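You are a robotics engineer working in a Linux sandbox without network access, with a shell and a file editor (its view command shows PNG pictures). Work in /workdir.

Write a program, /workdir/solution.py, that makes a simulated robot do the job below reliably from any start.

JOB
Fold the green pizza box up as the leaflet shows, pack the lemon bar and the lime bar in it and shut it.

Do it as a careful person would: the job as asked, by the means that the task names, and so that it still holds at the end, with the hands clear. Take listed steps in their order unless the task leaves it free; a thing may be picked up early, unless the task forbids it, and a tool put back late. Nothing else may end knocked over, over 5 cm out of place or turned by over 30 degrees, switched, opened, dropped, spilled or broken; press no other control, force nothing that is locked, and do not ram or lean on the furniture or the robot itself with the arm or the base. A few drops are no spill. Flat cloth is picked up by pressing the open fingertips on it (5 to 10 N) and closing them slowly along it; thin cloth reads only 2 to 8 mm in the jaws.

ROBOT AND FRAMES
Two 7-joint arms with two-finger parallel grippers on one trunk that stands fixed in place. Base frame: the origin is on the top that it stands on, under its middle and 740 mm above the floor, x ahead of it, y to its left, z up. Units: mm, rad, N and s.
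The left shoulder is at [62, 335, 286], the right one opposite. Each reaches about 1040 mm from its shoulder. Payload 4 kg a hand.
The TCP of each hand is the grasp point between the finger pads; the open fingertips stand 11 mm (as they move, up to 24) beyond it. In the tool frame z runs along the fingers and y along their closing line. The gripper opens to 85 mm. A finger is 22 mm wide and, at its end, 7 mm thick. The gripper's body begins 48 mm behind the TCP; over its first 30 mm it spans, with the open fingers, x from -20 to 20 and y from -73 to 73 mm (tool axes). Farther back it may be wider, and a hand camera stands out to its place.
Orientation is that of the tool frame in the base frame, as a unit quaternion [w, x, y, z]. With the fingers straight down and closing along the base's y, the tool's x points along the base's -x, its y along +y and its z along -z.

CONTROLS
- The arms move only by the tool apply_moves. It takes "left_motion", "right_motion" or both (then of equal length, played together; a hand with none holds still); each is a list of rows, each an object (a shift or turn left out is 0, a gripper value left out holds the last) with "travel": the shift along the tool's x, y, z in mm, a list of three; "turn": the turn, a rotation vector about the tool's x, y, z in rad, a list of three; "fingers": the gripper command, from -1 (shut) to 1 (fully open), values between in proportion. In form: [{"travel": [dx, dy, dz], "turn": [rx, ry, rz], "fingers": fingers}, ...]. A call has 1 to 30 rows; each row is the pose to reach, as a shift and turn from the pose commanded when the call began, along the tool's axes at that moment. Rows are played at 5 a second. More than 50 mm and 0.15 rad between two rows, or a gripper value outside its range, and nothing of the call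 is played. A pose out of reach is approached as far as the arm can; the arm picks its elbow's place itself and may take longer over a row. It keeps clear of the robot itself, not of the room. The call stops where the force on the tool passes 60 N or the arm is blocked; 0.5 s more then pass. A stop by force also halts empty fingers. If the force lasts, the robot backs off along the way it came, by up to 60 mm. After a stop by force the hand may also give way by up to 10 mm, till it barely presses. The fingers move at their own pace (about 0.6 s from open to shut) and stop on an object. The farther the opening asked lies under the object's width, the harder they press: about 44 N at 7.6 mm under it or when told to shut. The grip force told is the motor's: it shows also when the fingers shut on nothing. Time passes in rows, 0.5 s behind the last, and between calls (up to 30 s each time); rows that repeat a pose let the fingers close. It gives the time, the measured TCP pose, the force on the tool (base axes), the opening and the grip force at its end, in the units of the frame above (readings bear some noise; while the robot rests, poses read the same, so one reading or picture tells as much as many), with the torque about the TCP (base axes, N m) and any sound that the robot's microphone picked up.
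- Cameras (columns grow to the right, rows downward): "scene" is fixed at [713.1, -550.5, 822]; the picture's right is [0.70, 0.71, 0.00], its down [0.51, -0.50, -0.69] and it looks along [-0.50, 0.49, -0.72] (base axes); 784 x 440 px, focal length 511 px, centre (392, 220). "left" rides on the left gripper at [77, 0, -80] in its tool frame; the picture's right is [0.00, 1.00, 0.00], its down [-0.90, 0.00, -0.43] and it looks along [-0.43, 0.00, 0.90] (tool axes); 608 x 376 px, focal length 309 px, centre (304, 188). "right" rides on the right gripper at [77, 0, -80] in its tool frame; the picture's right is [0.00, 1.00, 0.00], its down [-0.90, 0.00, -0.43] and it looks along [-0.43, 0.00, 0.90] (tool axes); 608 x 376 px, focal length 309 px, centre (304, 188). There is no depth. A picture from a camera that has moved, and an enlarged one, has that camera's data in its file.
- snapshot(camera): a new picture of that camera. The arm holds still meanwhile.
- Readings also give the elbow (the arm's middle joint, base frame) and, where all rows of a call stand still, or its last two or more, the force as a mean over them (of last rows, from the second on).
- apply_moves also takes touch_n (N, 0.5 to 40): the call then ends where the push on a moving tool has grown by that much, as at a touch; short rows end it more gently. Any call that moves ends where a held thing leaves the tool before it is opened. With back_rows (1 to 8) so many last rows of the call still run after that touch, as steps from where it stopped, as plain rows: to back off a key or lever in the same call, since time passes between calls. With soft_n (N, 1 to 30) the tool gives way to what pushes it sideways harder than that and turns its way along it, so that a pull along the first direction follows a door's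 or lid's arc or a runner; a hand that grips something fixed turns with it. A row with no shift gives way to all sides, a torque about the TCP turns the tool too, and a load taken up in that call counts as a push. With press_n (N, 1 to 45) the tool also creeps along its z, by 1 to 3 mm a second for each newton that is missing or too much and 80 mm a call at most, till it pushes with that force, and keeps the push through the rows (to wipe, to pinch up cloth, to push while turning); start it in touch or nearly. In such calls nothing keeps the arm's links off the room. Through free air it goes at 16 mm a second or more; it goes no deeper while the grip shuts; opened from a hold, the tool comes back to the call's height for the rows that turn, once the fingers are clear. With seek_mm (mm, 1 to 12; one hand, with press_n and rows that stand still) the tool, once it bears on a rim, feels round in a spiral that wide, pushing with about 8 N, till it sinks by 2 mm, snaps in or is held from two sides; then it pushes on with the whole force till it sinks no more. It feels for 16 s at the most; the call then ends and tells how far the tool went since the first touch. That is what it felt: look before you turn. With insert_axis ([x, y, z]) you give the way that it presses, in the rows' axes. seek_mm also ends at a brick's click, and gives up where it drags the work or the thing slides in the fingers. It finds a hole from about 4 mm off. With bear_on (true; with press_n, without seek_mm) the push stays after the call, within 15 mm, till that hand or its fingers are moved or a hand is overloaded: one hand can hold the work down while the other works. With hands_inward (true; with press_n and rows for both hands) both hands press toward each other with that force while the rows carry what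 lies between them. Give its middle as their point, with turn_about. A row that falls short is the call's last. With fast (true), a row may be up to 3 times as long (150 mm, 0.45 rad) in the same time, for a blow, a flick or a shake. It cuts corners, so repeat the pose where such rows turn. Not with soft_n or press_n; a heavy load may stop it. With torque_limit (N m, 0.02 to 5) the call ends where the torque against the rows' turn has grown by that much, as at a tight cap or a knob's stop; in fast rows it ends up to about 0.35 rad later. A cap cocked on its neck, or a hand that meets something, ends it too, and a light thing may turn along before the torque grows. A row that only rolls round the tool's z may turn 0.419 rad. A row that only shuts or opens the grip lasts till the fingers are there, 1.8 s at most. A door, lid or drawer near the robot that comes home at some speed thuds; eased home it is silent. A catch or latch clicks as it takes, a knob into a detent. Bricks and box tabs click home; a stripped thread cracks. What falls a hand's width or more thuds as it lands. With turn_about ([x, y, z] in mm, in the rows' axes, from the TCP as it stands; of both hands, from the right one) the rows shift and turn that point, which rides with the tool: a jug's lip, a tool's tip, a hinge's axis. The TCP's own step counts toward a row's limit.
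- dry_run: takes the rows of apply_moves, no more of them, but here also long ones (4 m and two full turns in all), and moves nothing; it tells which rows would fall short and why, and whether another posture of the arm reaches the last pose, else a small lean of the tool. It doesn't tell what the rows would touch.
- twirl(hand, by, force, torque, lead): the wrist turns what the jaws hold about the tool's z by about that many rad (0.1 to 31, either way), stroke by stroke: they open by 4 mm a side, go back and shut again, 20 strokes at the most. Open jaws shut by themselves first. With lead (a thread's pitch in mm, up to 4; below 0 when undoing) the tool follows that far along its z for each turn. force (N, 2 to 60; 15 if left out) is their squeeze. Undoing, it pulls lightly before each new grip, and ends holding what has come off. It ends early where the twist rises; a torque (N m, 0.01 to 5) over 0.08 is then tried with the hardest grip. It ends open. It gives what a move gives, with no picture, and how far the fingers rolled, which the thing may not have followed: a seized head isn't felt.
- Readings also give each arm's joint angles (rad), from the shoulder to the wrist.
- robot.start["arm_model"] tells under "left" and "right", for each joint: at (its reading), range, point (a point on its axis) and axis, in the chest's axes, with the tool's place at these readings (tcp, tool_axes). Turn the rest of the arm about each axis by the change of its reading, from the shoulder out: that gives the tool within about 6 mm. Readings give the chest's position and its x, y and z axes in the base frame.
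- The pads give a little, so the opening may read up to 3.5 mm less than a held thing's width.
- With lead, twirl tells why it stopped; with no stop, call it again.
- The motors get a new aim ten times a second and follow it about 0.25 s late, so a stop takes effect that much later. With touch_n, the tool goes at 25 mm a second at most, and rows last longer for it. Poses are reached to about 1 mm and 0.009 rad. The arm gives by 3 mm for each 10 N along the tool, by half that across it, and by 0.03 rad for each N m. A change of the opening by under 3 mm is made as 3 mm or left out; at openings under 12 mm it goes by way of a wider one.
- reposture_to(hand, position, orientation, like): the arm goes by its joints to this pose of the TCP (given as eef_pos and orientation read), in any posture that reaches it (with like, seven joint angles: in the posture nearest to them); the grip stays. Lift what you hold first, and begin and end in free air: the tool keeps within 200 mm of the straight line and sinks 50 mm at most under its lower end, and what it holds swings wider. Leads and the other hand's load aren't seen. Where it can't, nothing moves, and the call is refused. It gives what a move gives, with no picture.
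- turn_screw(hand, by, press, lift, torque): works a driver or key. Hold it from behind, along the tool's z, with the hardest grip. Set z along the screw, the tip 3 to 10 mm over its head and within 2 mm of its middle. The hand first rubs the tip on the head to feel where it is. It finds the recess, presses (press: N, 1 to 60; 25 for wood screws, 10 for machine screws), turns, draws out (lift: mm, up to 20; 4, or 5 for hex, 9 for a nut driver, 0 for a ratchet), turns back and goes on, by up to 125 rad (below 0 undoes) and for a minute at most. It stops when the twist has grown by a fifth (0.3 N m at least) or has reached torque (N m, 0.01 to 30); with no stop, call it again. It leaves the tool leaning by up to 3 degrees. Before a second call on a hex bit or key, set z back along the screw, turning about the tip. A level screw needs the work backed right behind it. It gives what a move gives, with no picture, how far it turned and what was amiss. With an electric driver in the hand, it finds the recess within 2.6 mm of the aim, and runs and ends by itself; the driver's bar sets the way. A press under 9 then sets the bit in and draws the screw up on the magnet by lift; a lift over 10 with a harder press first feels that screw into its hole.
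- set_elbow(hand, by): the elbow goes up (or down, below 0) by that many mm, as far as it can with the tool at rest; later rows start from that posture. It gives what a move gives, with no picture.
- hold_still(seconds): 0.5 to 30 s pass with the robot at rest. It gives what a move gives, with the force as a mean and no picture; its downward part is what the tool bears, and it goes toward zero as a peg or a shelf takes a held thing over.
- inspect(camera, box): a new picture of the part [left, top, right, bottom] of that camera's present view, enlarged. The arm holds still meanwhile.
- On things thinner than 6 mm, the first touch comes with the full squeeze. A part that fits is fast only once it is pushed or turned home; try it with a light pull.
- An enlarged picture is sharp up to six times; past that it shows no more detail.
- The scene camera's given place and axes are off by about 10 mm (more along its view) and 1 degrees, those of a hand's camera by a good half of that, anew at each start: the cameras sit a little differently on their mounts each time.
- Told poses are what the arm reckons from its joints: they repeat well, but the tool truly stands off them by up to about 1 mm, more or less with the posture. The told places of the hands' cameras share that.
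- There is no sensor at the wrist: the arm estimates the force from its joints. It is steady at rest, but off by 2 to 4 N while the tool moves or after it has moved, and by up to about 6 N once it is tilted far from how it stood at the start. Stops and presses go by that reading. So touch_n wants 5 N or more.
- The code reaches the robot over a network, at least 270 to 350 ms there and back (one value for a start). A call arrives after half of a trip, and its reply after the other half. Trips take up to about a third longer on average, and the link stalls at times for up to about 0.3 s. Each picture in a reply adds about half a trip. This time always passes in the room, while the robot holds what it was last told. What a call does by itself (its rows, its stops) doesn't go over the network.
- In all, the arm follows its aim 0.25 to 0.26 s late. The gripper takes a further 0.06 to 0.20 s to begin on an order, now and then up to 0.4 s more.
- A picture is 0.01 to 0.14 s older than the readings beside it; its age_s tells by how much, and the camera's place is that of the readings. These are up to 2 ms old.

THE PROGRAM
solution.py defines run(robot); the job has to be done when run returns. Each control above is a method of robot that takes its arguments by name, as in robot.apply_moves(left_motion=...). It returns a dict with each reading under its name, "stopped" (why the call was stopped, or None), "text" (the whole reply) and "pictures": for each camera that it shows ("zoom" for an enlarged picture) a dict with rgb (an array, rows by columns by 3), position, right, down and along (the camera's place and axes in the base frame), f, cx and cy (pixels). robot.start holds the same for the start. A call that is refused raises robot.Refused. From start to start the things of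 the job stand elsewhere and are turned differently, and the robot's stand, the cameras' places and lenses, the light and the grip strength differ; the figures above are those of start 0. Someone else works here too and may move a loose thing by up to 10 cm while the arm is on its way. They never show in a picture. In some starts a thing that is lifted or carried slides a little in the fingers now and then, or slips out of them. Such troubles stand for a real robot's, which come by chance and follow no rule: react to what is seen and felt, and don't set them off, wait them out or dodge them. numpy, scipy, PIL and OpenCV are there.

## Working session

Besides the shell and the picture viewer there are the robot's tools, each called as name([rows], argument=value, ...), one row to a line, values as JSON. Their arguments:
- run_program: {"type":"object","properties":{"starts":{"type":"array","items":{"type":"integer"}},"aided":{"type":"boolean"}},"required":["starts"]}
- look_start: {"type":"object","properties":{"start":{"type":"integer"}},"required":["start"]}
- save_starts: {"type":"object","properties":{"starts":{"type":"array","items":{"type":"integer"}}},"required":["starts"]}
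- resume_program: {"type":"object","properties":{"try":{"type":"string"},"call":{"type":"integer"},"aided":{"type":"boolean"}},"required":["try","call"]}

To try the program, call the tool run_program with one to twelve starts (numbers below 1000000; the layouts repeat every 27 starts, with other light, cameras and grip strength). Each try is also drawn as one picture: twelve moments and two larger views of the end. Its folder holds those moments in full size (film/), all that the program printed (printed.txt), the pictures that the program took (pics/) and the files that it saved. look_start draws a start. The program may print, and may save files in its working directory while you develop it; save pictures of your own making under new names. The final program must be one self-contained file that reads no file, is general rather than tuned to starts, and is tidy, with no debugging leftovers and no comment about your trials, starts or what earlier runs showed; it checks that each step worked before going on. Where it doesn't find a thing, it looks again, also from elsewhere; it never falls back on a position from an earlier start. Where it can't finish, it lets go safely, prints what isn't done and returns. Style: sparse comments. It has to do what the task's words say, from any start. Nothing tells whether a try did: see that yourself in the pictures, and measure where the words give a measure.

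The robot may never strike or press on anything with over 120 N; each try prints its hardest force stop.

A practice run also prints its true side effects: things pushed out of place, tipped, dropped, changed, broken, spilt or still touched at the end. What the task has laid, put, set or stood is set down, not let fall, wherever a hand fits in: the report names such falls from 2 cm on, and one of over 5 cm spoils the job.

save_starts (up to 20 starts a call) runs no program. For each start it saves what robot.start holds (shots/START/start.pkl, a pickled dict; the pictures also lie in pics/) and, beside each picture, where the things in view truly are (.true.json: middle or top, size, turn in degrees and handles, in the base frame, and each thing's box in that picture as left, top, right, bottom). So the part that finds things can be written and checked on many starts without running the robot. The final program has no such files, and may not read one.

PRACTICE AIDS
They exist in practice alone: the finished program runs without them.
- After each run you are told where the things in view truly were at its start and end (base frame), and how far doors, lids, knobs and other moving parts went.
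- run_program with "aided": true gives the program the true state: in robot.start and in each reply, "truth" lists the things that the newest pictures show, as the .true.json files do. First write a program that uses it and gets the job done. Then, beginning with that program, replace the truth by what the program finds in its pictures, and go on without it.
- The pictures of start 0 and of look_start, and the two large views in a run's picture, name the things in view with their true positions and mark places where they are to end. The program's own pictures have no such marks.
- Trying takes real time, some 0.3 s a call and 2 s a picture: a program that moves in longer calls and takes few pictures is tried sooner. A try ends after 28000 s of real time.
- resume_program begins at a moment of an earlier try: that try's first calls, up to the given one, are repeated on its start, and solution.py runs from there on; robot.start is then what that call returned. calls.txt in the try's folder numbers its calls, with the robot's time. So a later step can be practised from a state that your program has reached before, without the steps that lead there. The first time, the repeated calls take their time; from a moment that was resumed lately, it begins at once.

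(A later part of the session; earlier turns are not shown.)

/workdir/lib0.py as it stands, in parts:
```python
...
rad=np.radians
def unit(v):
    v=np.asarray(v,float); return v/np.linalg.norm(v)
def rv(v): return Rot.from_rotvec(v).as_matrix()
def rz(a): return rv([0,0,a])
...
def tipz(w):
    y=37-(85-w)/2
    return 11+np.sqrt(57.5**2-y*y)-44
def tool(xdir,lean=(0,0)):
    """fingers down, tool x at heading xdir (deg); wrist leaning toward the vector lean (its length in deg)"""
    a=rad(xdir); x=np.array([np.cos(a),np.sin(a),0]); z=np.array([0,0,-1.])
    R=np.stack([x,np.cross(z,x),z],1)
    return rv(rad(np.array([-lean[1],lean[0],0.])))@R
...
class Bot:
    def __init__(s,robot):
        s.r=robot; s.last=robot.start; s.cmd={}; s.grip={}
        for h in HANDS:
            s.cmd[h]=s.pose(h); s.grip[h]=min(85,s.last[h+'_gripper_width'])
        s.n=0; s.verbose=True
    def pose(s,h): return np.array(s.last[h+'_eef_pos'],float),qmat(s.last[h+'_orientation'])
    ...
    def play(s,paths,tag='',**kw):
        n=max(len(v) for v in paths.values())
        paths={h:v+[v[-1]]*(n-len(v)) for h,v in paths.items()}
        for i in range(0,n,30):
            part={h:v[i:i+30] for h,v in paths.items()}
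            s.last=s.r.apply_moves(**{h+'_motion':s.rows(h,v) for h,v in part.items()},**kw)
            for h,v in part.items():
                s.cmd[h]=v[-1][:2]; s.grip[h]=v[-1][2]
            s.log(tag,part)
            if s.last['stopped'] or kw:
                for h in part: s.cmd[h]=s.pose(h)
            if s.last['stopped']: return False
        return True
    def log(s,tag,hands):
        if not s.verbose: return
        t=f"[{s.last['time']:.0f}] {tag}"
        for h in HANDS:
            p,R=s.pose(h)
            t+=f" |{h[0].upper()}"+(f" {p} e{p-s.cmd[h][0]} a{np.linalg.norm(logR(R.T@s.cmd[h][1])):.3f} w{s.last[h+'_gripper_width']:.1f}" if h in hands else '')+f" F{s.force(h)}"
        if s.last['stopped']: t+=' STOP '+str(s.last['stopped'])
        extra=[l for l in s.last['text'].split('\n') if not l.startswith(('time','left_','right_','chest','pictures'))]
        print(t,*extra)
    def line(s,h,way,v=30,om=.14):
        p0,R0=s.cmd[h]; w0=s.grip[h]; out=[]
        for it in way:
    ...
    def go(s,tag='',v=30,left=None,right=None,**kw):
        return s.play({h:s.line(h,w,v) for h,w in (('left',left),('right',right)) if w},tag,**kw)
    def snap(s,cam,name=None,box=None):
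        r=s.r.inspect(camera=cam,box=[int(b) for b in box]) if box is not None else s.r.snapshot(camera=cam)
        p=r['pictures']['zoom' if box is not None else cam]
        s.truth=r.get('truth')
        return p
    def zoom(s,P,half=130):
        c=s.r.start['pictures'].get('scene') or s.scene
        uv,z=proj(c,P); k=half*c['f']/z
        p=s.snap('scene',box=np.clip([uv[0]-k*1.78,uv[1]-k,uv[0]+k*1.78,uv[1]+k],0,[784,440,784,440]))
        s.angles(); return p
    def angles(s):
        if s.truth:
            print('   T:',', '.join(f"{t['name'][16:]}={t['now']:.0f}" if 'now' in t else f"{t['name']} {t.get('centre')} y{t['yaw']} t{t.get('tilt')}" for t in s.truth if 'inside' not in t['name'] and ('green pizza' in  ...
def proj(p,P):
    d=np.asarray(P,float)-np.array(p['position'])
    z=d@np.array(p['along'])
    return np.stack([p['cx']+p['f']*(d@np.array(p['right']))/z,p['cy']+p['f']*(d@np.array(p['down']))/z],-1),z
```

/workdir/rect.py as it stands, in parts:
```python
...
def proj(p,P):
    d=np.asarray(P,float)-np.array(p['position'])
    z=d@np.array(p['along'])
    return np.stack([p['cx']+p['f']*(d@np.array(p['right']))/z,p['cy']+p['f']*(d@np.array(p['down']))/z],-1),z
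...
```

```bash
cd /workdir; cut -c1-420 runs/005_start0/printed.txt | grep -v '^left_\|^right_\|^chest'; ls runs/005_start0/pics; cat > mont.py <<'EOF'
import sys,glob,cv2,numpy as np
# mont.py run_dir [pattern] [cols] [width] [first] [last]
d=sorted(glob.glob('runs/%s*'%sys.argv[1]))[-1]
a=sys.argv[2:]+[None]*5
pat=a[0] or '*'; cols=int(a[1] or 3); w=int(a[2] or 600)
fs=[f for f in sorted(glob.glob(d+'/pics/*%s*.png'%pat.replace('*',''))) if '/000_' not in f] if pat!='film' else sorted(glob.glob(d+'/film/*.png'))
fs=fs[int(a[3] or 0):int(a[4] or 999)]
h=int(w*.58); T=[]
for f in fs:
    im=cv2.resize(cv2.imread(f),(w,h),interpolation=cv2.INTER_AREA); cv2.putText(im,f.split('/')[-1][:-4],(4,16),0,.55,(255,0,255),2); T.append(im)
while len(T)%cols: T.append(T[0]*0)
cv2.imwrite('v/m.png',np.vstack([np.hstack(T[i:i+cols]) for i in range(0,len(T),cols)])); print(d,len(fs))
EOF
python3 mont.py 005
```

```text
[5] look |L [329.6 120.2 249.9] e[-0.4  0.2 -0.1] a0.003 w0.0 F[-0.4  0.6  0.7] |R [ 330.  -329.9  250.6] e[0.  0.1 0.6] a0.003 w85.2 F[ 1.   1.3 -1. ] left joints allow a turn about the tool's z of: [6.283, -0.524] right joints allow a turn about the tool's z of: [6.109, -1.396]
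time: 5.1
left joints allow a turn about the tool's z of: [6.283, -0.524]
right joints allow a turn about the tool's z of: [6.109, -1.396]
[8] look |L [379.8 220.3 249.5] e[-0.2  0.3 -0.5] a0.003 w0.0 F[ 0.1 -0.5  1.1] |R [ 330.  -199.6  179.9] e[ 0.   0.4 -0.1] a0.006 w85.2 F[-0.7  0.2 -0.4] left joints allow a turn about the tool's z of: [6.283, -0.873] right joints allow a turn about the tool's z of: [5.76, -1.92]
[10] look |L [379.6 219.9 249.4] e[-0.4 -0.1 -0.6] a0.004 w0.0 F[ 0.3 -0.4  1.2] |R [299.5 -79.9 180.2] e[-0.5  0.1  0.2] a0.005 w85.2 F[ 1.5  0.  -0.3] left joints allow a turn about the tool's z of: [6.283, -0.873] right joints allow a turn about the tool's z of: [5.411, -2.094]
   T: green pizza box [149.0, -112.0, 2.0] y-168.0 t0, lemon bar [288.0, 205.0, 10.0] y-160.0 t0, lime bar [45.0, 204.0, 10.0] y-53.0 t0, left side=-0, left back ear=0, left front ear=-0, front wall=-0, back wall=-0, wall top=-0, left lid wing=0, inner wall=0, right side=-0, lid=0, right back ear=0, right front ear=-0
[14] dn |L F[ 0.1 -0.5  1.2] |R [ 329.8 -130.2   35.3] e[-0.2 -0.2  0.3] a0.003 w0.0 F[0.1 0.7 0.9] right joints allow a turn about the tool's z of: [6.283, -1.745]
[16] touch |L F[-0.1 -0.6  1.2] |R [ 329.9 -129.4   23.9] e[-0.1  0.6  8.9] a0.004 w0.0 F[0.5 0.4 1.3] STOP stopped in row 6 (right hand): the force on the tool changed by as much as was asked; the commanded pose now lies on the row's line, as far along as the tool got right joints allow a turn about the tool's z of: [6.283, -1.745] stopped in row 6 (right hand): the force on the tool changed by as much as was asked;
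time: 15.9
right joints allow a turn about the tool's z of: [6.283, -1.745]
stopped in row 6 (right hand): the force on the tool changed by as much as was asked; the commanded pose now lies on the row's line, as far along as the tool got
[17] still |L F[ 0.  -0.7  1.3] |R [ 329.9 -129.5   24. ] e[ 0.  -0.1  0.1] a0.002 w0.0 F[0.5 0.5 0.8] right joints allow a turn about the tool's z of: [6.283, -1.745]
   T: green pizza box [149.0, -112.0, 2.0] y-168.0 t0, lemon bar [288.0, 205.0, 10.0] y-160.0 t0, lime bar [45.0, 204.0, 10.0] y-53.0 t0, left back ear=0, left side=-0, left front ear=-0, left lid wing=0, back wall=-0, lid=0, front wall=-0, wall top=-0, inner wall=0, right back ear=0, right side=-0, lid flap=0
[19] press |L F[ 0.1 -0.7  1. ] |R [ 330.2 -129.6   23.9] e[ 0.3 -0.2  1.5] a0.002 w0.0 F[-1.1  1.2  3.4] right joints allow a turn about the tool's z of: [6.283, -1.745]
[21] press |L F[ 0.2 -0.8  1.2] |R [ 330.2 -129.6   23.9] e[ 0.3 -0.2  3. ] a0.003 w0.0 F[-1.  -0.5  9.1] right joints allow a turn about the tool's z of: [6.283, -1.745]
[22] press |L F[ 0.1 -0.7  1.2] |R [ 330.2 -129.6   23.9] e[ 0.3 -0.2  4.5] a0.003 w0.0 F[-1.4 -0.8 11.9] right joints allow a turn about the tool's z of: [6.283, -1.745]
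[23] up |L F[ 0.1 -0.8  1.2] |R [ 329.8 -130.    49.1] e[-0.1 -0.6 -0.3] a0.003 w0.0 F[ 1.   0.4 -0.7] right joints allow a turn about the tool's z of: [6.283, -1.745]
0 every row is in reach
-20 every row is in reach
-40 every row is in reach
-60 left hand would fall short: row 2 (row 2: the arm would meet the other arm; short by 21.0 mm and 0.0 rad; no clear posture reaches the last pose from here; it does with the tool turned by [-0.262, 0.0, 0.0] rad about the base axes)
-80 left hand would fall short: row 2 (row 2: the arm would meet the other arm; short by 41.0 mm and 0.0 rad; no clear posture reaches the last pose from here; it does with the tool turned by [-0.262, 0.0, 0.0] rad about the base axes)
{'stopped': None, 'text': 'left hand would fall short: row 2 (row 2: the arm would meet the other arm; short by 41.0 mm and 0.0 rad; no clear posture reaches the last pose from here; it does with the tool turned by [-0.262, 0.0, 0.0] rad about the base axes)', 'left hand would fall short': 'row 2 (row 2: the arm would meet the other arm; short by 41.0 mm and 0.0 rad; no clear posture reaches the last pose from here; 
18.8759446144104
000_left.json
000_left.png
000_right.json
000_right.png
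000_scene.json
000_scene.png
003_right.json
003_right.png
004_left.json
004_left.png
006_right.json
006_right.png
009_right.json
009_right.png
010_zoom.json
010_zoom.png
015_zoom.json
015_zoom.png
runs/005_start0 6
```

View /workdir/v/m.png

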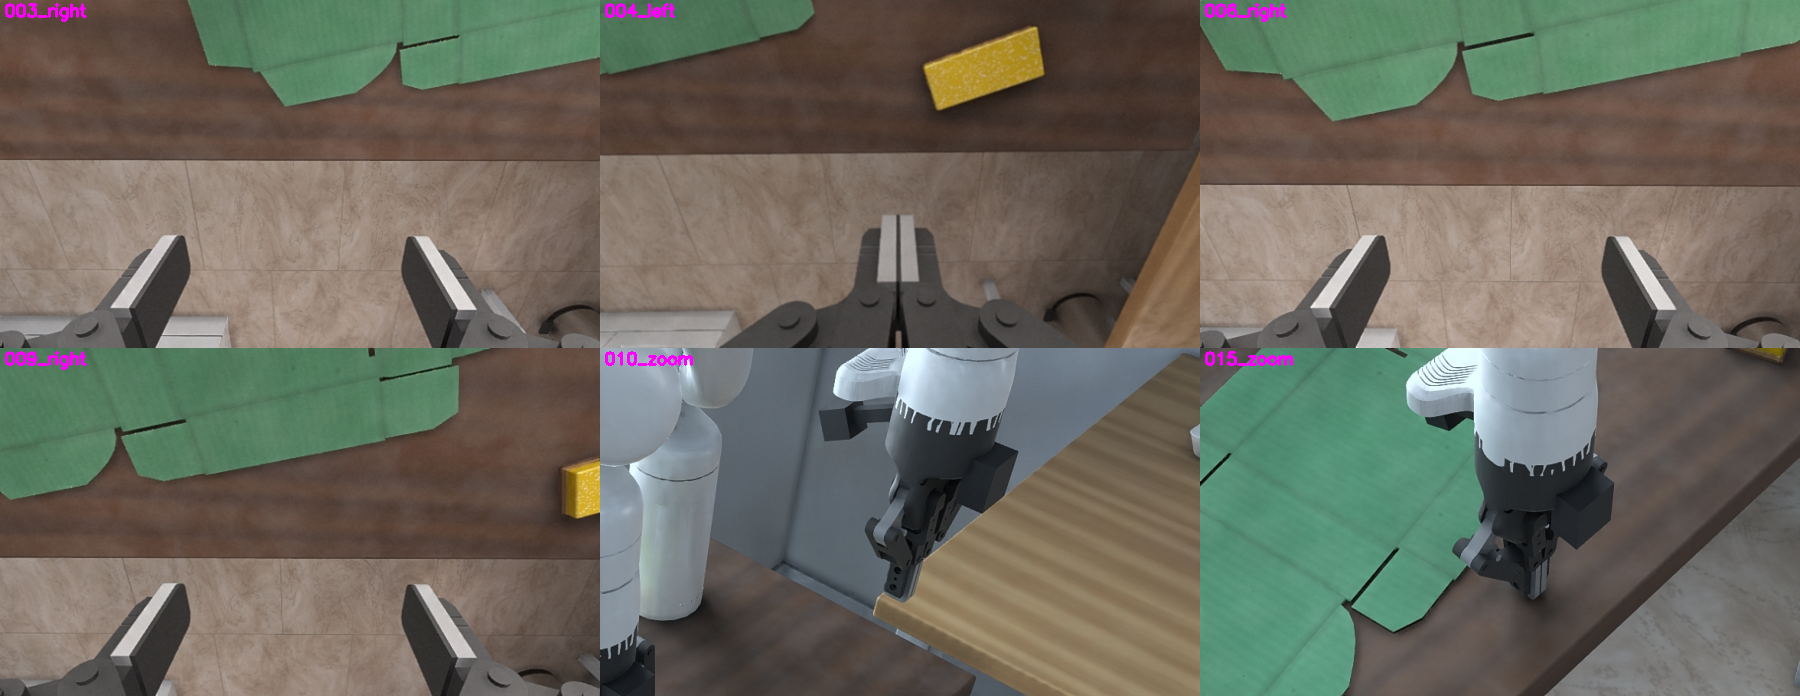

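View /workdir/runs/005_start0/film.png

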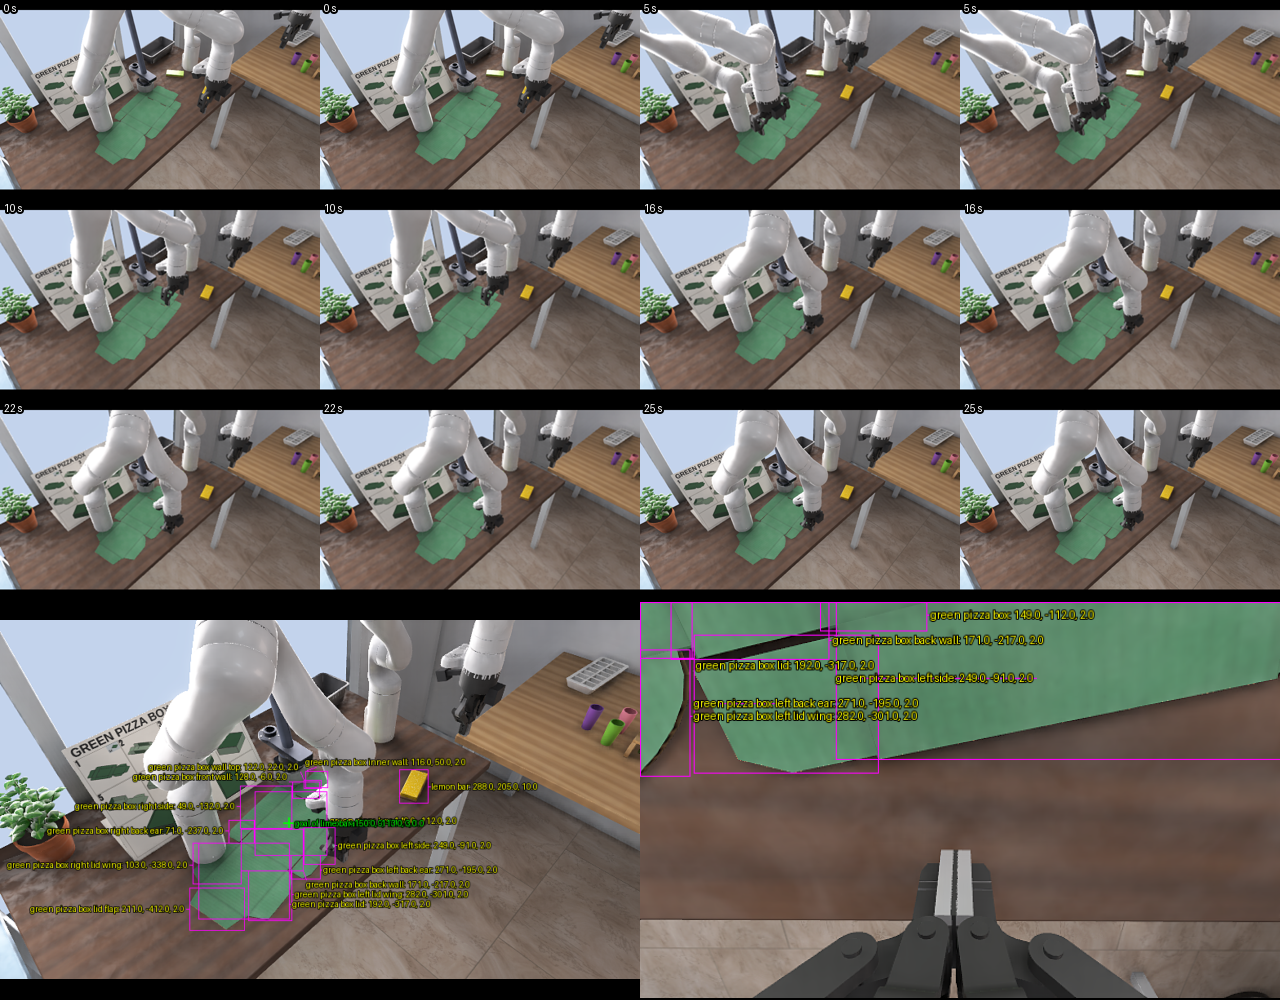

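```bash
cd /workdir; python3 - <<'EOF'
s=open('lib0.py').read()
s=s.replace("""if not l.startswith(('time','left_','right_','chest','pictures'))]""","""if not l.startswith(('time','left_','right_','chest','pictures','left joints','right joints','stopped in'))]""")
s=s.replace("""t+=' STOP '+str(s.last['stopped'])""","""t+=' STOP '+str(s.last['stopped'])[:130]""")
s+='''
def campose(C,xdir):
    """tool pose with the camera at C looking straight down"""
    R=tool(xdir)@rv([0,np.arctan2(.4329,.9014),0])
    return np.array(C,float)-R@[77,0,-80],R
'''
open('lib0.py','w').write(s)
EOF
cat > e2.py <<'EOF'
def run(robot):
    b=Bot(robot)
    c=robot.start['pictures']['scene']
    r,d,a=[np.array(c[k]) for k in ('right','down','along')]
    b.go('away',right=[([480,-420,250],tool(180))])
    P=np.array([520,-80,330.])
    z=unit(P-c['position']); d=unit(d-z*(d@z)); r=np.cross(d,z)
    for x,w in ((z,0),(z,85),(-r,85),(-r,0),(-z,0)):
        R=np.stack([x,np.cross(d,x),d],1)
        b.go('show',left=[(P,R,w)]); b.go('',left=[(None,)]*3)
        b.zoom(P-d*75,115)
        print('POSE',b.last['left_eef_pos'],b.last['left_orientation'])
    b.go('away',left=[([450,300,250],tool(180))])
    for C in ([190,-100,260],[190,-60,200],[230,-30,260]):
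        b.go('look',right=[([400,-100,250],tool(180)),campose(C,0+180)]); b.snap('right')
    b.go('away',right=[([480,-420,250],tool(180))])
EOF
cat lib0.py e2.py > solution.py
```

```text
(no output)
```

run_program(starts=[0])

```text
start 0: the program ran to its end; ended at 51 s after 24 calls; force stops 0; side effects: none; picture: runs/006_start0/film.png
truly, at the start (base frame, mm): green pizza box middle [149.0, -112.0, 2.0], turned -168.0 degrees; lemon bar middle [288.0, 205.0, 10.0], turned -160.0 degrees; green pizza box inside top [150.0, -113.0, 3.0], turned -168.0 degrees; lime bar middle [45.0, 204.0, 10.0], turned -53.0 degrees; green pizza box left side middle [249.0, -91.0, 2.0], turned to -0.0 degrees (shut 90.0, open 0.0); green pizza box left back ear middle [271.0, -195.0, 2.0], turned to 0.0 degrees (shut 90.0, open 0.0); green pizza box left front ear middle [228.0, 14.0, 2.0], turned to -0.0 degrees (shut 90.0, open 0.0); green pizza box left lid wing middle [282.0, -301.0, 2.0], turned to 0.0 degrees (shut 90.0, open 0.0); green pizza box back wall middle [171.0, -217.0, 2.0], turned to -0.0 degrees (shut 90.0, open 0.0); green pizza box front wall middle [128.0, -6.0, 2.0], turned to -0.0 degrees (shut 90.0, open 0.0); green pizza box wall top middle [122.0, 22.0, 2.0], turned to -0.0 degrees (shut 90.0, open 0.0); green pizza box inner wall middle [116.0, 50.0, 2.0], turned to 0.0 degrees (shut 90.0, open 0.0); green pizza box lid middle [192.0, -317.0, 2.0], turned to 0.0 degrees (shut 90.0, open 0.0); green lolly mould middle [590.0, 784.0, 39.0], turned 0.0 degrees
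truly, at the end (base frame, mm): green pizza box middle [149.0, -112.0, 2.0], turned -168.0 degrees; lemon bar middle [288.0, 205.0, 10.0], turned -160.0 degrees; lime bar middle [45.0, 204.0, 10.0], turned -53.0 degrees; green pizza box lid flap middle [211.0, -412.0, 2.0], turned to 0.0 degrees (shut 90.0, open 0.0); green pizza box lid middle [192.0, -317.0, 2.0], turned to 0.0 degrees (shut 90.0, open 0.0); green pizza box left back ear middle [271.0, -195.0, 2.0], turned to 0.0 degrees (shut 90.0, open 0.0)
truly, parts that move: green pizza box left side turns from 90 (shut) to 0 (open) degrees: -0 at the start, -0 to -0 on the way, -0 at the end; green pizza box left back ear turns from 90 (shut) to 0 (open) degrees: 0 at the start, 0 to 0 on the way, 0 at the end; green pizza box left front ear turns from 90 (shut) to 0 (open) degrees: -0 at the start, -0 to -0 on the way, -0 at the end; green pizza box left lid wing turns from 90 (shut) to 0 (open) degrees: 0 at the start, 0 to 0 on the way, 0 at the end; green pizza box back wall turns from 90 (shut) to 0 (open) degrees: -0 at the start, -0 to -0 on the way, -0 at the end; green pizza box front wall turns from 90 (shut) to 0 (open) degrees: -0 at the start, -0 to -0 on the way, -0 at the end; green pizza box wall top turns from 90 (shut) to 0 (open) degrees: -0 at the start, -0 to -0 on the way, -0 at the end; green pizza box inner wall turns from 90 (shut) to 0 (open) degrees: 0 at the start, 0 to 0 on the way, 0 at the end
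[4] away |L F[0.2 0.  0.1] |R [ 479.3 -419.2  250.4] e[-0.7  0.8  0.4] a0.003 w85.2 F[ 0.   0.4 -0.4]
[9] show |L [519.1 -80.3 328.6] e[-0.9 -0.3 -1.4] a0.006 w0.0 F[-0.1  1.9 -1.1] |R F[ 0.3  0.4 -0.3]
[10]  |L [519.  -79.8 329. ] e[-1.   0.2 -1. ] a0.004 w0.0 F[-0.1  1.7 -0.7] |R F[ 0.2  0.3 -0.2]
POSE [519.0, -79.8, 329.0] [0.382, 0.465, 0.793, -0.095]
[12] show |L [519.  -79.7 330. ] e[-1.   0.3  0. ] a0.002 w84.9 F[-0.8  1.6 -1.2] |R F[ 0.1  0.3 -0.3]
[14]  |L [519.1 -79.7 329.9] e[-0.9  0.3 -0.1] a0.002 w84.9 F[-0.8  1.5 -1.1] |R F[ 0.1  0.3 -0.4]
POSE [519.1, -79.7, 329.9] [0.382, 0.467, 0.792, -0.096]
[18] show |L [518.8 -79.7 329.6] e[-1.2  0.3 -0.4] a0.168 w84.9 F[-0.2  0.9 -0.9] |R F[ 0.3  0.3 -0.2] left hand out of reach, approached as far as the arm can: row 12 (row 12: joint 7 at its end (1 is at the shoulder); short by 0.0 mm and 0.175 rad)
[20]  |L [519.1 -79.6 329.2] e[-0.9  0.4 -0.8] a0.168 w84.9 F[-0.3  1.  -0.9] |R F[ 0.1  0.2 -0.3]
POSE [519.1, -79.6, 329.2] [0.231, -0.155, 0.905, -0.321]
[22] show |L [519.  -79.6 329. ] e[-1.   0.4 -1. ] a0.168 w0.0 F[-0.3  0.9 -1. ] |R F[ 0.3  0.3 -0.4]
[23]  |L [519.1 -79.6 329. ] e[-0.9  0.4 -1. ] a0.168 w0.0 F[-0.1  0.9 -1. ] |R F[ 0.3  0.3 -0.3]
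POSE [519.1, -79.6, 329.0] [0.231, -0.155, 0.905, -0.321]
[25] show |L [519.1 -79.6 329. ] e[-0.9  0.4 -1. ] a1.739 w0.0 F[-0.2  0.9 -1. ] |R F[ 0.1  0.2 -0.4] left hand out of reach, approached as far as the arm can: row 1 (row 1: joint 7 at its end (1 is at the shoulder); short by 0.0 mm and 0.14 rad)
[27]  |L [519.  -79.6 329. ] e[-1.   0.4 -1. ] a1.739 w0.0 F[-0.3  0.9 -1.1] |R F[ 0.1  0.3 -0.3]
POSE [519.0, -79.6, 329.0] [0.231, -0.155, 0.905, -0.321]
[31] away |L [724.1  49.2 641.2] e[ 274.1 -250.8  391.2] a1.739 w0.0 F[-0.5  1.5 -3.7] |R F[ 0.3  0.2 -0.4]
[36] look |L F[-0.8  1.1 -3.9] |R [223.7 -99.5 155.1] e[-1.1  0.5  0.5] a0.002 w85.2 F[ 0.9 -0.1  2.7]
[41] look |L F[-0.6  1.  -3.9] |R [225.8 -59.5  95. ] e[1.  0.5 0.4] a0.005 w85.2 F[0.8 0.8 1.4]
[46] look |L F[-0.3  0.8 -4.1] |R [264.6 -30.2 155.2] e[-0.2 -0.2  0.6] a0.003 w85.2 F[0.3 0.9 2. ]
[51] away |L F[-0.4  0.6 -3.8] |R [ 480.6 -420.3  250.8] e[ 0.6 -0.3  0.8] a0.005 w85.2 F[ 0.4 -0.4  0.1]
```

```bash
cd /workdir; python3 mont.py 006
```

```text
runs/006_start0 8
```

View /workdir/v/m.png

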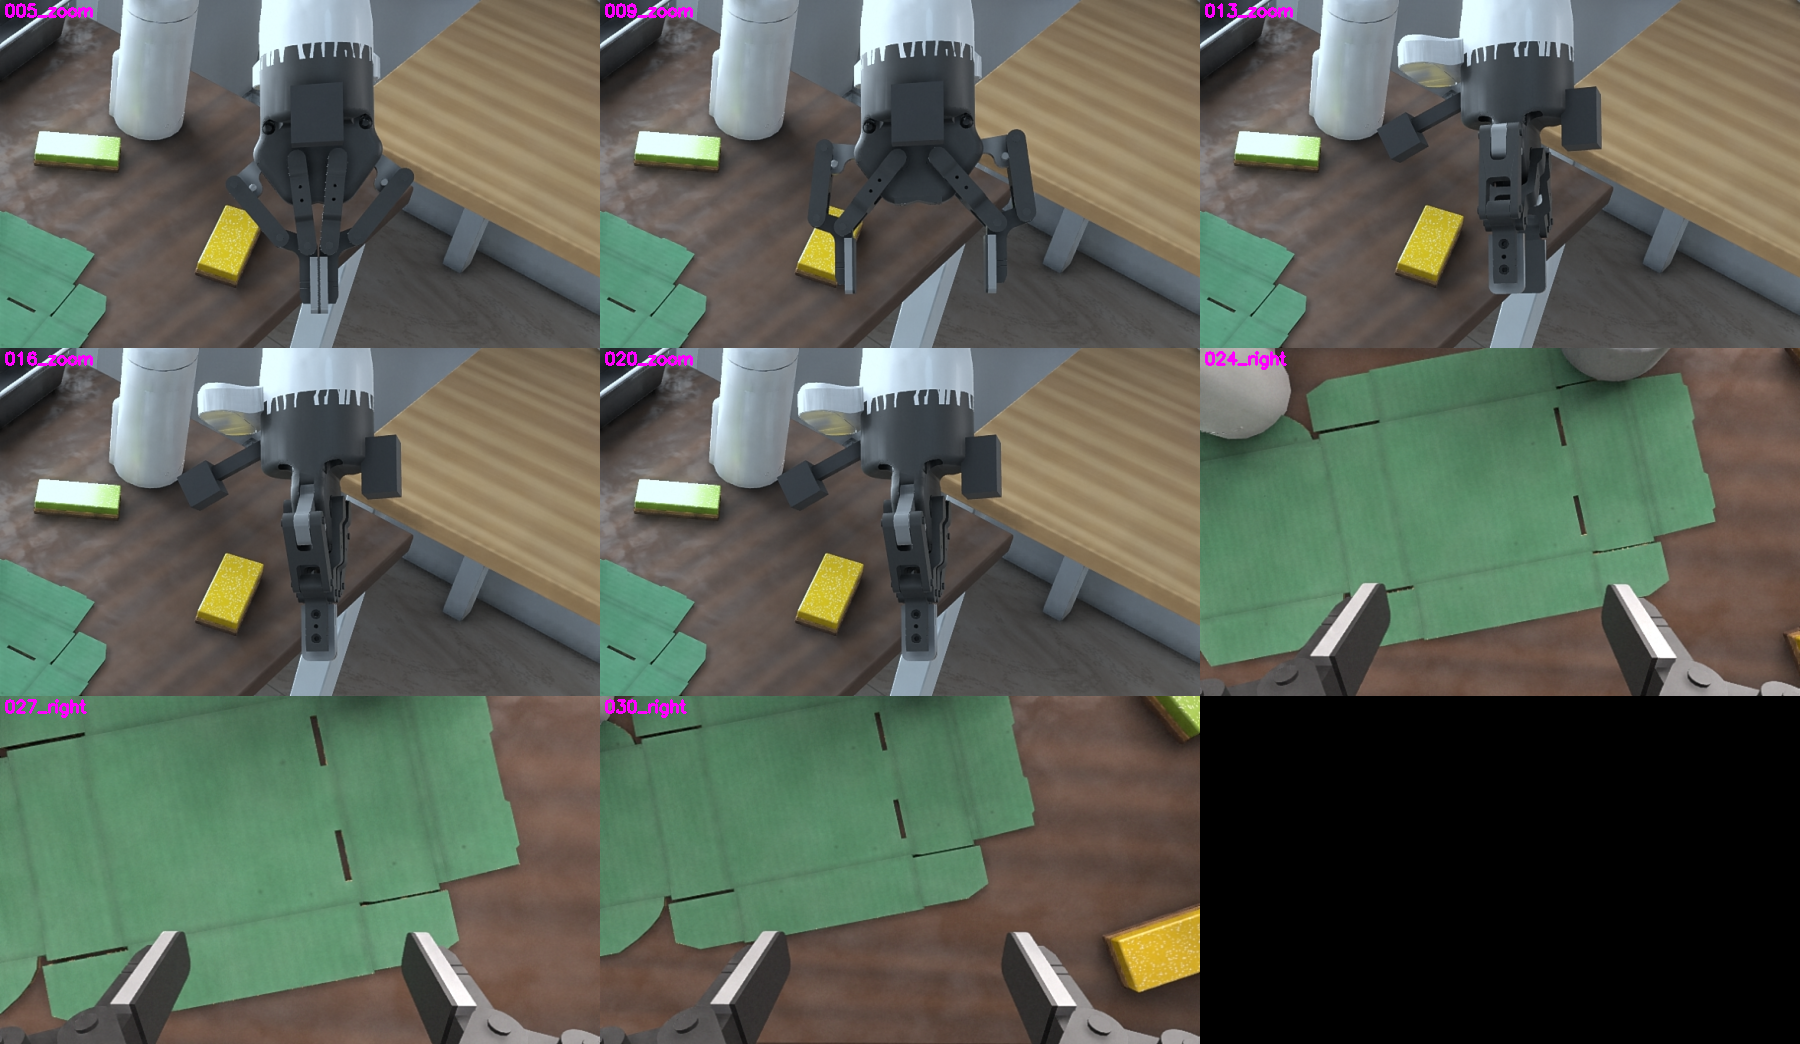

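```bash
cd /workdir; cat > rb.py <<'EOF'
import json,numpy as np,cv2,sys
from rect import proj
def load(f):
    p=json.load(open(f+'.json')); p['rgb']=cv2.imread(f+'.png'); return p
def rb(p,c,yaw,X0,X1,Y0,Y1,s,z=3):
    # picture: right = +Y, down = +X
    X,Y=np.meshgrid(np.arange(X0,X1,s),np.arange(Y0,Y1,s),indexing='ij')
    a=np.radians(yaw); W=np.stack([c[0]+X*np.cos(a)-Y*np.sin(a),c[1]+X*np.sin(a)+Y*np.cos(a),X*0+z],-1)
    uv,d=proj(p,W)
    im=cv2.remap(p['rgb'],(uv[...,0]-.5).astype('f4'),(uv[...,1]-.5).astype('f4'),cv2.INTER_CUBIC)
    for x in range(X0//20*20,X1,20):
        cv2.line(im,(0,int((x-X0)/s)),(8,int((x-X0)/s)),(255,255,255)); cv2.putText(im,str(x),(10,int((x-X0)/s)+4),0,.4,(255,255,255))
        for y in range(Y0//20*20,Y1,20): cv2.circle(im,(int((y-Y0)/s),int((x-X0)/s)),1,(0,0,255),-1)
    for y in range(Y0//20*20,Y1,20): cv2.putText(im,str(y),(int((y-Y0)/s)-12,12),0,.4,(255,255,255))
    return im
if __name__=='__main__':
    a=rb(load('runs/006_start0/pics/024_right'),(149,-112),-168.2,-140,140,-200,340,1/3)
    b=rb(load('runs/005_start0/pics/006_right'),(149,-112),-168.2,-140,0,-200,340,1/3)
    cv2.imwrite('v/m.png',np.vstack([a,b]))
EOF
python3 rb.py
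```

```text
(no output)
```

View /workdir/v/m.png

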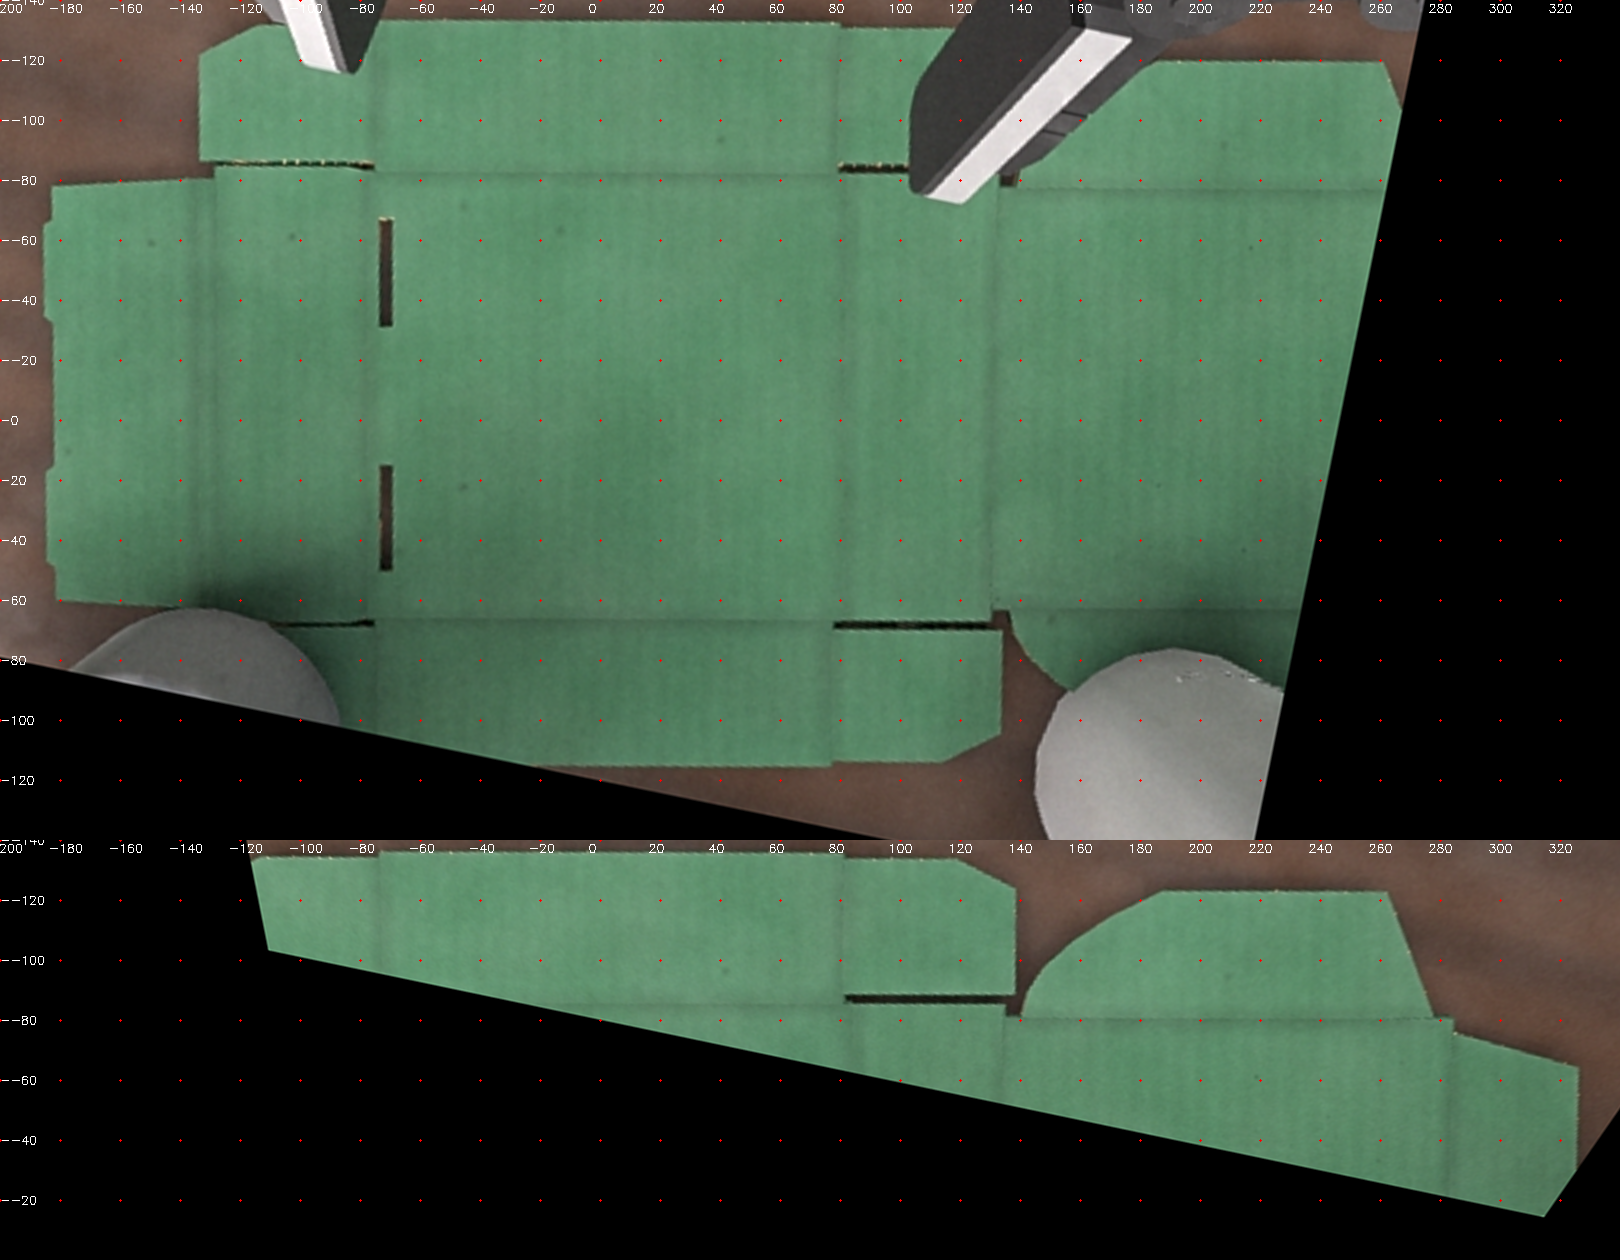

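```bash
cd /workdir; python3 - <<'EOF'
s=open('lib0.py').read()
s=s.replace("""            if s.last['stopped'] or kw:
""","""            if s.last['stopped'] or kw or 'out of reach' in s.last['text']:
""")
s=s.replace("""            if s.last['stopped']: return False
""","""            if s.last['stopped'] or 'out of reach' in s.last['text']: return False
""")
s=s.replace("""        print(t,*extra)
""","""        print(t,*extra)
        s.truth=s.last.get('truth'); s.angles()
""")
s=s[:s.index("    def angles(s):")]+'''    def angles(s):
        if not s.truth: return
        out=[]
        for t in s.truth:
            n=t['name']
            if 'inside' in n or not ('green pizza' in n or n.endswith(' bar')): continue
            k=''.join(w[0] for w in n[16:].split()).upper() if 'now' in t else n[-9:]
            v=f"{t['now']+0.01:.0f}" if 'now' in t else f"{[int(x) for x in t['centre']]}y{t['yaw']:.0f}"+(f"t{t['tilt']}" if t.get('tilt') else '')
            if n=='green pizza box': s.tbox=(np.array(t['centre'][:2]),t['yaw'])
            if s.seen.get(k,'0')!=v: out.append(k+'='+v)
            s.seen[k]=v
        if out: print('      T:',' '.join(out))
    def W(s,X,Y,z=0):
        c,a=s.box; return np.r_[c,0]+rz(rad(a))@[X,Y,z]
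    def T(s,head,lean=(0,0)):
        return rz(rad(s.box[1]))@tool(head,lean)
    def at(s,X,Y,z,R,w=0,off=(0,0)):
        """pose with the tip point (tool offsets off) over X,Y and the lowest pad corner at height z"""
        t=tipz(w); C=np.array([[x,y,t] for x in(-11,11) for y in(-w/2-6.5,w/2+6.5)])@R.T
        p=s.W(X,Y)-R@[off[0],off[1],t]; p[2]=z-C[:,2].min()
        return p,R,w
'''+s[s.index("def proj"):]
s=s.replace("s.n=0; s.verbose=True","s.n=0; s.verbose=True; s.seen={}; s.truth=robot.start.get('truth'); s.angles()")
open('lib0.py','w').write(s)
EOF
cat > e3.py <<'EOF'
def run(robot):
    b=Bot(robot); b.box=b.tbox
    R=b.T(0)
    b.go('over',right=[b.at(0,30,60,R,85)],left=[([400,250,200],tool(180),0)])
    b.go('down',right=[b.at(0,30,8,R,85)])
    b.go('press',v=3,right=[b.at(0,30,0,R,85)]*2)
    b.go('drag',v=8,right=[b.at(-30,30,0,R,85)])
    b.go('drag',v=8,right=[b.at(-50,30,0,b.T(-10),85)])
    b.go('up',right=[b.at(-50,30,40,R,85)])
    b.snap('scene'); b.angles()
    b.box=b.tbox
    H=b.T(0,(0,20)); F=b.T(0,(-5,-15))
    b.go('over',right=[b.at(10,55,40,H)],left=[b.at(-133,-20,120,F,0,(11,0))])
    b.go('down',right=[b.at(10,55,6,H)],left=[b.at(-133,-20,10,F,0,(11,0))])
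    b.go('hold',v=3,right=[b.at(10,55,-2,H)]*2,left=[b.at(-133,-20,.5,F,0,(11,0))]*2)
    b.go('edge',v=2,left=[b.at(-125.5,-20,.5,F,0,(11,0))]*2)
    b.zoom(b.W(-60,0,30))
    def arc(a,r=48): return b.at(-76.5-r*np.cos(rad(a)),-20,min(33,.5+r*np.sin(rad(a))),F,0,(11,0))
    for a in (8,16,30,45,60):
        b.go(f'a{a}',v=2,left=[arc(a)]+[(None,)]*2)
        if a in (16,45): b.zoom(b.W(-60,0,30))
    for X,z in ((-78,33),(-68,35),(-58,33),(-50,28)):
        b.go(f'X{X}',v=4,left=[b.at(X,-20,z,F,0,(11,0))]+[(None,)]*2)
        b.go('back',v=10,left=[b.at(-120,-20,33,F,0,(11,0))])
    b.zoom(b.W(-60,0,30))
    robot.hold_still(seconds=10); b.snap('scene'); b.angles()
EOF
cat lib0.py e3.py > solution.py
```

```text
(no output)
```

run_program(starts=[0], aided=true)

```text
start 0: the program ran to its end; ended at 104 s after 35 calls; force stops 0; side effects: none; picture: runs/007_start0/film.png
truly, at the start (base frame, mm): green pizza box middle [149.0, -112.0, 2.0], turned -168.0 degrees; lemon bar middle [288.0, 205.0, 10.0], turned -160.0 degrees; green pizza box inside top [150.0, -113.0, 3.0], turned -168.0 degrees; lime bar middle [45.0, 204.0, 10.0], turned -53.0 degrees; green pizza box left side middle [249.0, -91.0, 2.0], turned to -0.0 degrees (shut 90.0, open 0.0); green pizza box left back ear middle [271.0, -195.0, 2.0], turned to 0.0 degrees (shut 90.0, open 0.0); green pizza box left front ear middle [228.0, 14.0, 2.0], turned to -0.0 degrees (shut 90.0, open 0.0); green pizza box left lid wing middle [282.0, -301.0, 2.0], turned to 0.0 degrees (shut 90.0, open 0.0); green pizza box back wall middle [171.0, -217.0, 2.0], turned to -0.0 degrees (shut 90.0, open 0.0); green pizza box front wall middle [128.0, -6.0, 2.0], turned to -0.0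 degrees (shut 90.0, open 0.0); green pizza box wall top middle [122.0, 22.0, 2.0], turned to -0.0 degrees (shut 90.0, open 0.0); green pizza box inner wall middle [116.0, 50.0, 2.0], turned to 0.0 degrees (shut 90.0, open 0.0); green pizza box lid middle [192.0, -317.0, 2.0], turned to 0.0 degrees (shut 90.0, open 0.0); green lolly mould middle [590.0, 784.0, 39.0], turned 0.0 degrees
truly, at the end (base frame, mm): green pizza box middle [165.0, -107.0, 2.0], turned -172.0 degrees; lemon bar middle [288.0, 205.0, 10.0], turned -160.0 degrees; green pizza box inside top [166.0, -109.0, 3.0], turned -172.0 degrees; lime bar middle [45.0, 204.0, 10.0], turned -53.0 degrees; green pizza box left side middle [267.0, -93.0, 2.0], turned to -0.0 degrees (shut 90.0, open 0.0); green pizza box back wall middle [180.0, -213.0, 2.0], turned to -0.0 degrees (shut 90.0, open 0.0); green pizza box left front ear middle [251.0, 14.0, 2.0], turned to 0.0 degrees (shut 90.0, open 0.0); green pizza box left back ear middle [281.0, -199.0, 2.0], turned to 0.1 degrees (shut 90.0, open 0.0); green pizza box right side middle [64.0, -121.0, 2.0], turned to 0.1 degrees (shut 90.0, open 0.0); green pizza box front wall middle [150.0, -1.0, 2.0], turned to 0.0 degrees (shut 90.0, open 0.0); green pizza box right back ear middle [79.0, -227.0, 2.0], turned to 0.1 degrees (shut 90.0, open 0.0); green pizza box wall top middle [146.0, 28.0, 2.0], turned to -0.0 degrees (shut 90.0, open 0.0); green pizza box lid middle [195.0, -314.0, 2.0], turned to 0.0 degrees (shut 90.0, open 0.0); green pizza box left lid wing middle [286.0, -305.0, 2.0], turned to 0.0 degrees (shut 90.0, open 0.0); green pizza box inner wall middle [143.0, 56.0, 2.0], turned to -0.0 degrees (shut 90.0, open 0.0); green pizza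 box right lid wing middle [104.0, -330.0, 2.0], turned to 0.0 degrees (shut 90.0, open 0.0)
truly, parts that move: green pizza box left side turns from 90 (shut) to 0 (open) degrees: -0 at the start, -0 to 0.1 on the way, -0 at the end; green pizza box left back ear turns from 90 (shut) to 0 (open) degrees: 0 at the start, 0 to 0.1 on the way, 0.1 at the end; green pizza box left front ear turns from 90 (shut) to 0 (open) degrees: -0 at the start, -0 to -0 on the way, 0 at the end; green pizza box left lid wing turns from 90 (shut) to 0 (open) degrees: 0 at the start, 0 to 0 on the way, 0 at the end; green pizza box back wall turns from 90 (shut) to 0 (open) degrees: -0 at the start, -0 to -0 on the way, -0 at the end; green pizza box front wall turns from 90 (shut) to 0 (open) degrees: -0 at the start, -0 to -0 on the way, 0 at the end; green pizza box wall top turns from 90 (shut) to 0 (open) degrees: -0 at the start, -0 to -0 on the way, -0 at the end; green pizza box inner wall turns from 90 (shut) to 0 (open) degrees: 0 at the start, 0 to 0 on the way, -0 at the end
0.258 w0.0 F[-0.7 -0.5 -0.3] |R [ 196.4 -138.7   54.3] e[31.5 32.4 23.3] a0.283 w0.0 F[-0.1  0.8 -0.1] right hand out of reach, approached as far as the arm can: row 1 (row 1: joint 4 at its end (1 is at the shoulder); short by 17.0 mm and 0.087 rad)
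[18] hold |L [382.8 193.6 179. ] e[20.9 70.2 42.2] a0.070 w0.0 F[ 0.3  1.1 -0.7] |R [ 196.3 -137.3   53.2] e[31.4 33.8 30.2] a0.275 w0.0 F[ 1.4 -0.3  0. ] right hand out of reach, approached as far as the arm can: row 2 (row 2: joint 4 at its end (1 is at the shoulder); short by 6.0 mm and 0.017 rad)
[25] edge |L [366.3 143.6 148.7] e[-0.4 -0.6 -0.8] a0.004 w0.0 F[-0.5  0.3  0.3] |R F[ 1.4 -0.4  0.2]
[32] edge |L [350.6  94.  119.1] e[ 0.  -0.7 -0.8] a0.007 w0.0 F[0.  0.3 0. ] |R F[ 1.5 -0.4  0.1]
[38] edge |L [334.9  44.9  90.1] e[ 0.4 -0.4 -0.3] a0.003 w0.0 F[0.7 0.1 1.4] |R F[ 1.3 -0.4 -0.2]
[46] edge |L [318.5  -5.3  60.4] e[ 0.1 -1.1 -0.5] a0.003 w0.0 F[ 1.  -0.6  0.4] |R F[ 1.3 -0.2 -0.1]
[52] edge |L [302.1 -54.3  31.3] e[-0.1 -0.7 -0.1] a0.008 w0.0 F[0.3 1.7 1.4] |R F[ 1.4 -0.2  0. ]
[54] edge |L [300.1 -62.6  26.7] e[ 0.5 -0.8  0.3] a0.004 w0.0 F[1.8 0.1 1.2] |R F[ 1.4 -0.2 -0.1]
      T: pizza box=[165, -107, 2]y-172
[57] a8 |L [298.5 -62.4  33.1] e[ 0.4 -0.4 -0. ] a0.004 w0.0 F[ 1.3 -0.3  0.3] |R F[ 1.4 -0.3  0.1]
[59] a16 |L [297.4 -63.   39.2] e[ 0.7 -0.8 -0.5] a0.004 w0.0 F[ 0.6  0.1 -0.2] |R F[ 1.4 -0.3  0.1]
[62] a30 |L [292.4 -63.8  50.3] e[ 0.2 -0.9 -0.1] a0.005 w0.0 F[ 0.4 -0.5 -0.1] |R F[ 1.4 -0.4  0.2]
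[65] a45 |L [284.5 -64.6  58.8] e[-0.1 -0.7 -0.1] a0.005 w0.0 F[ 0.  -0.2  0.3] |R F[ 1.2 -0.3  0.1]
[68] a60 |L [274.9 -65.7  58.6] e[ 0.1 -0.4 -0.3] a0.005 w0.0 F[ 1.8 -0.3  0.9] |R F[ 1.5 -0.5  0.1]
[70] X-78 |L [253.2 -68.9  58.7] e[ 0.7 -0.5 -0.2] a0.005 w0.0 F[-0.9 -0.3  0.6] |R F[ 1.4 -0.2  0.3]
[72] back |L [294.2 -63.2  58.2] e[ 0.1 -0.6 -0.7] a0.005 w0.0 F[ 0.1 -2.2  1.1] |R F[ 1.5 -0.4  0.1]
[76] X-68 |L [242.6 -70.4  60.6] e[-0.  -0.6 -0.3] a0.003 w0.0 F[0.7 0.7 0.8] |R F[ 1.5 -0.2  0.3]
[78] back |L [294.4 -63.3  58.5] e[ 0.3 -0.7 -0.4] a0.002 w0.0 F[0.1 0.5 1.3] |R F[ 1.4 -0.3  0.3]
[83] X-58 |L [233.1 -71.9  59. ] e[ 0.4 -0.7  0.1] a0.003 w0.0 F[0.6 0.4 0.1] |R F[ 1.4 -0.4  0.4]
[85] back |L [293.9 -63.   58.3] e[-0.2 -0.4 -0.6] a0.003 w0.0 F[ 0.3 -1.4  1.4] |R F[ 1.4 -0.6  0.1]
[90] X-50 |L [225.2 -73.2  53.4] e[ 0.4 -0.9 -0.5] a0.002 w0.0 F[-0.3  0.1  1.2] |R F[ 1.4 -0.4  0.3]
[92] back |L [294.9 -63.1  59. ] e[ 0.8 -0.5  0.1] a0.003 w0.0 F[1.2 0.5 1.2] |R F[ 1.3 -0.4  0.2]
```

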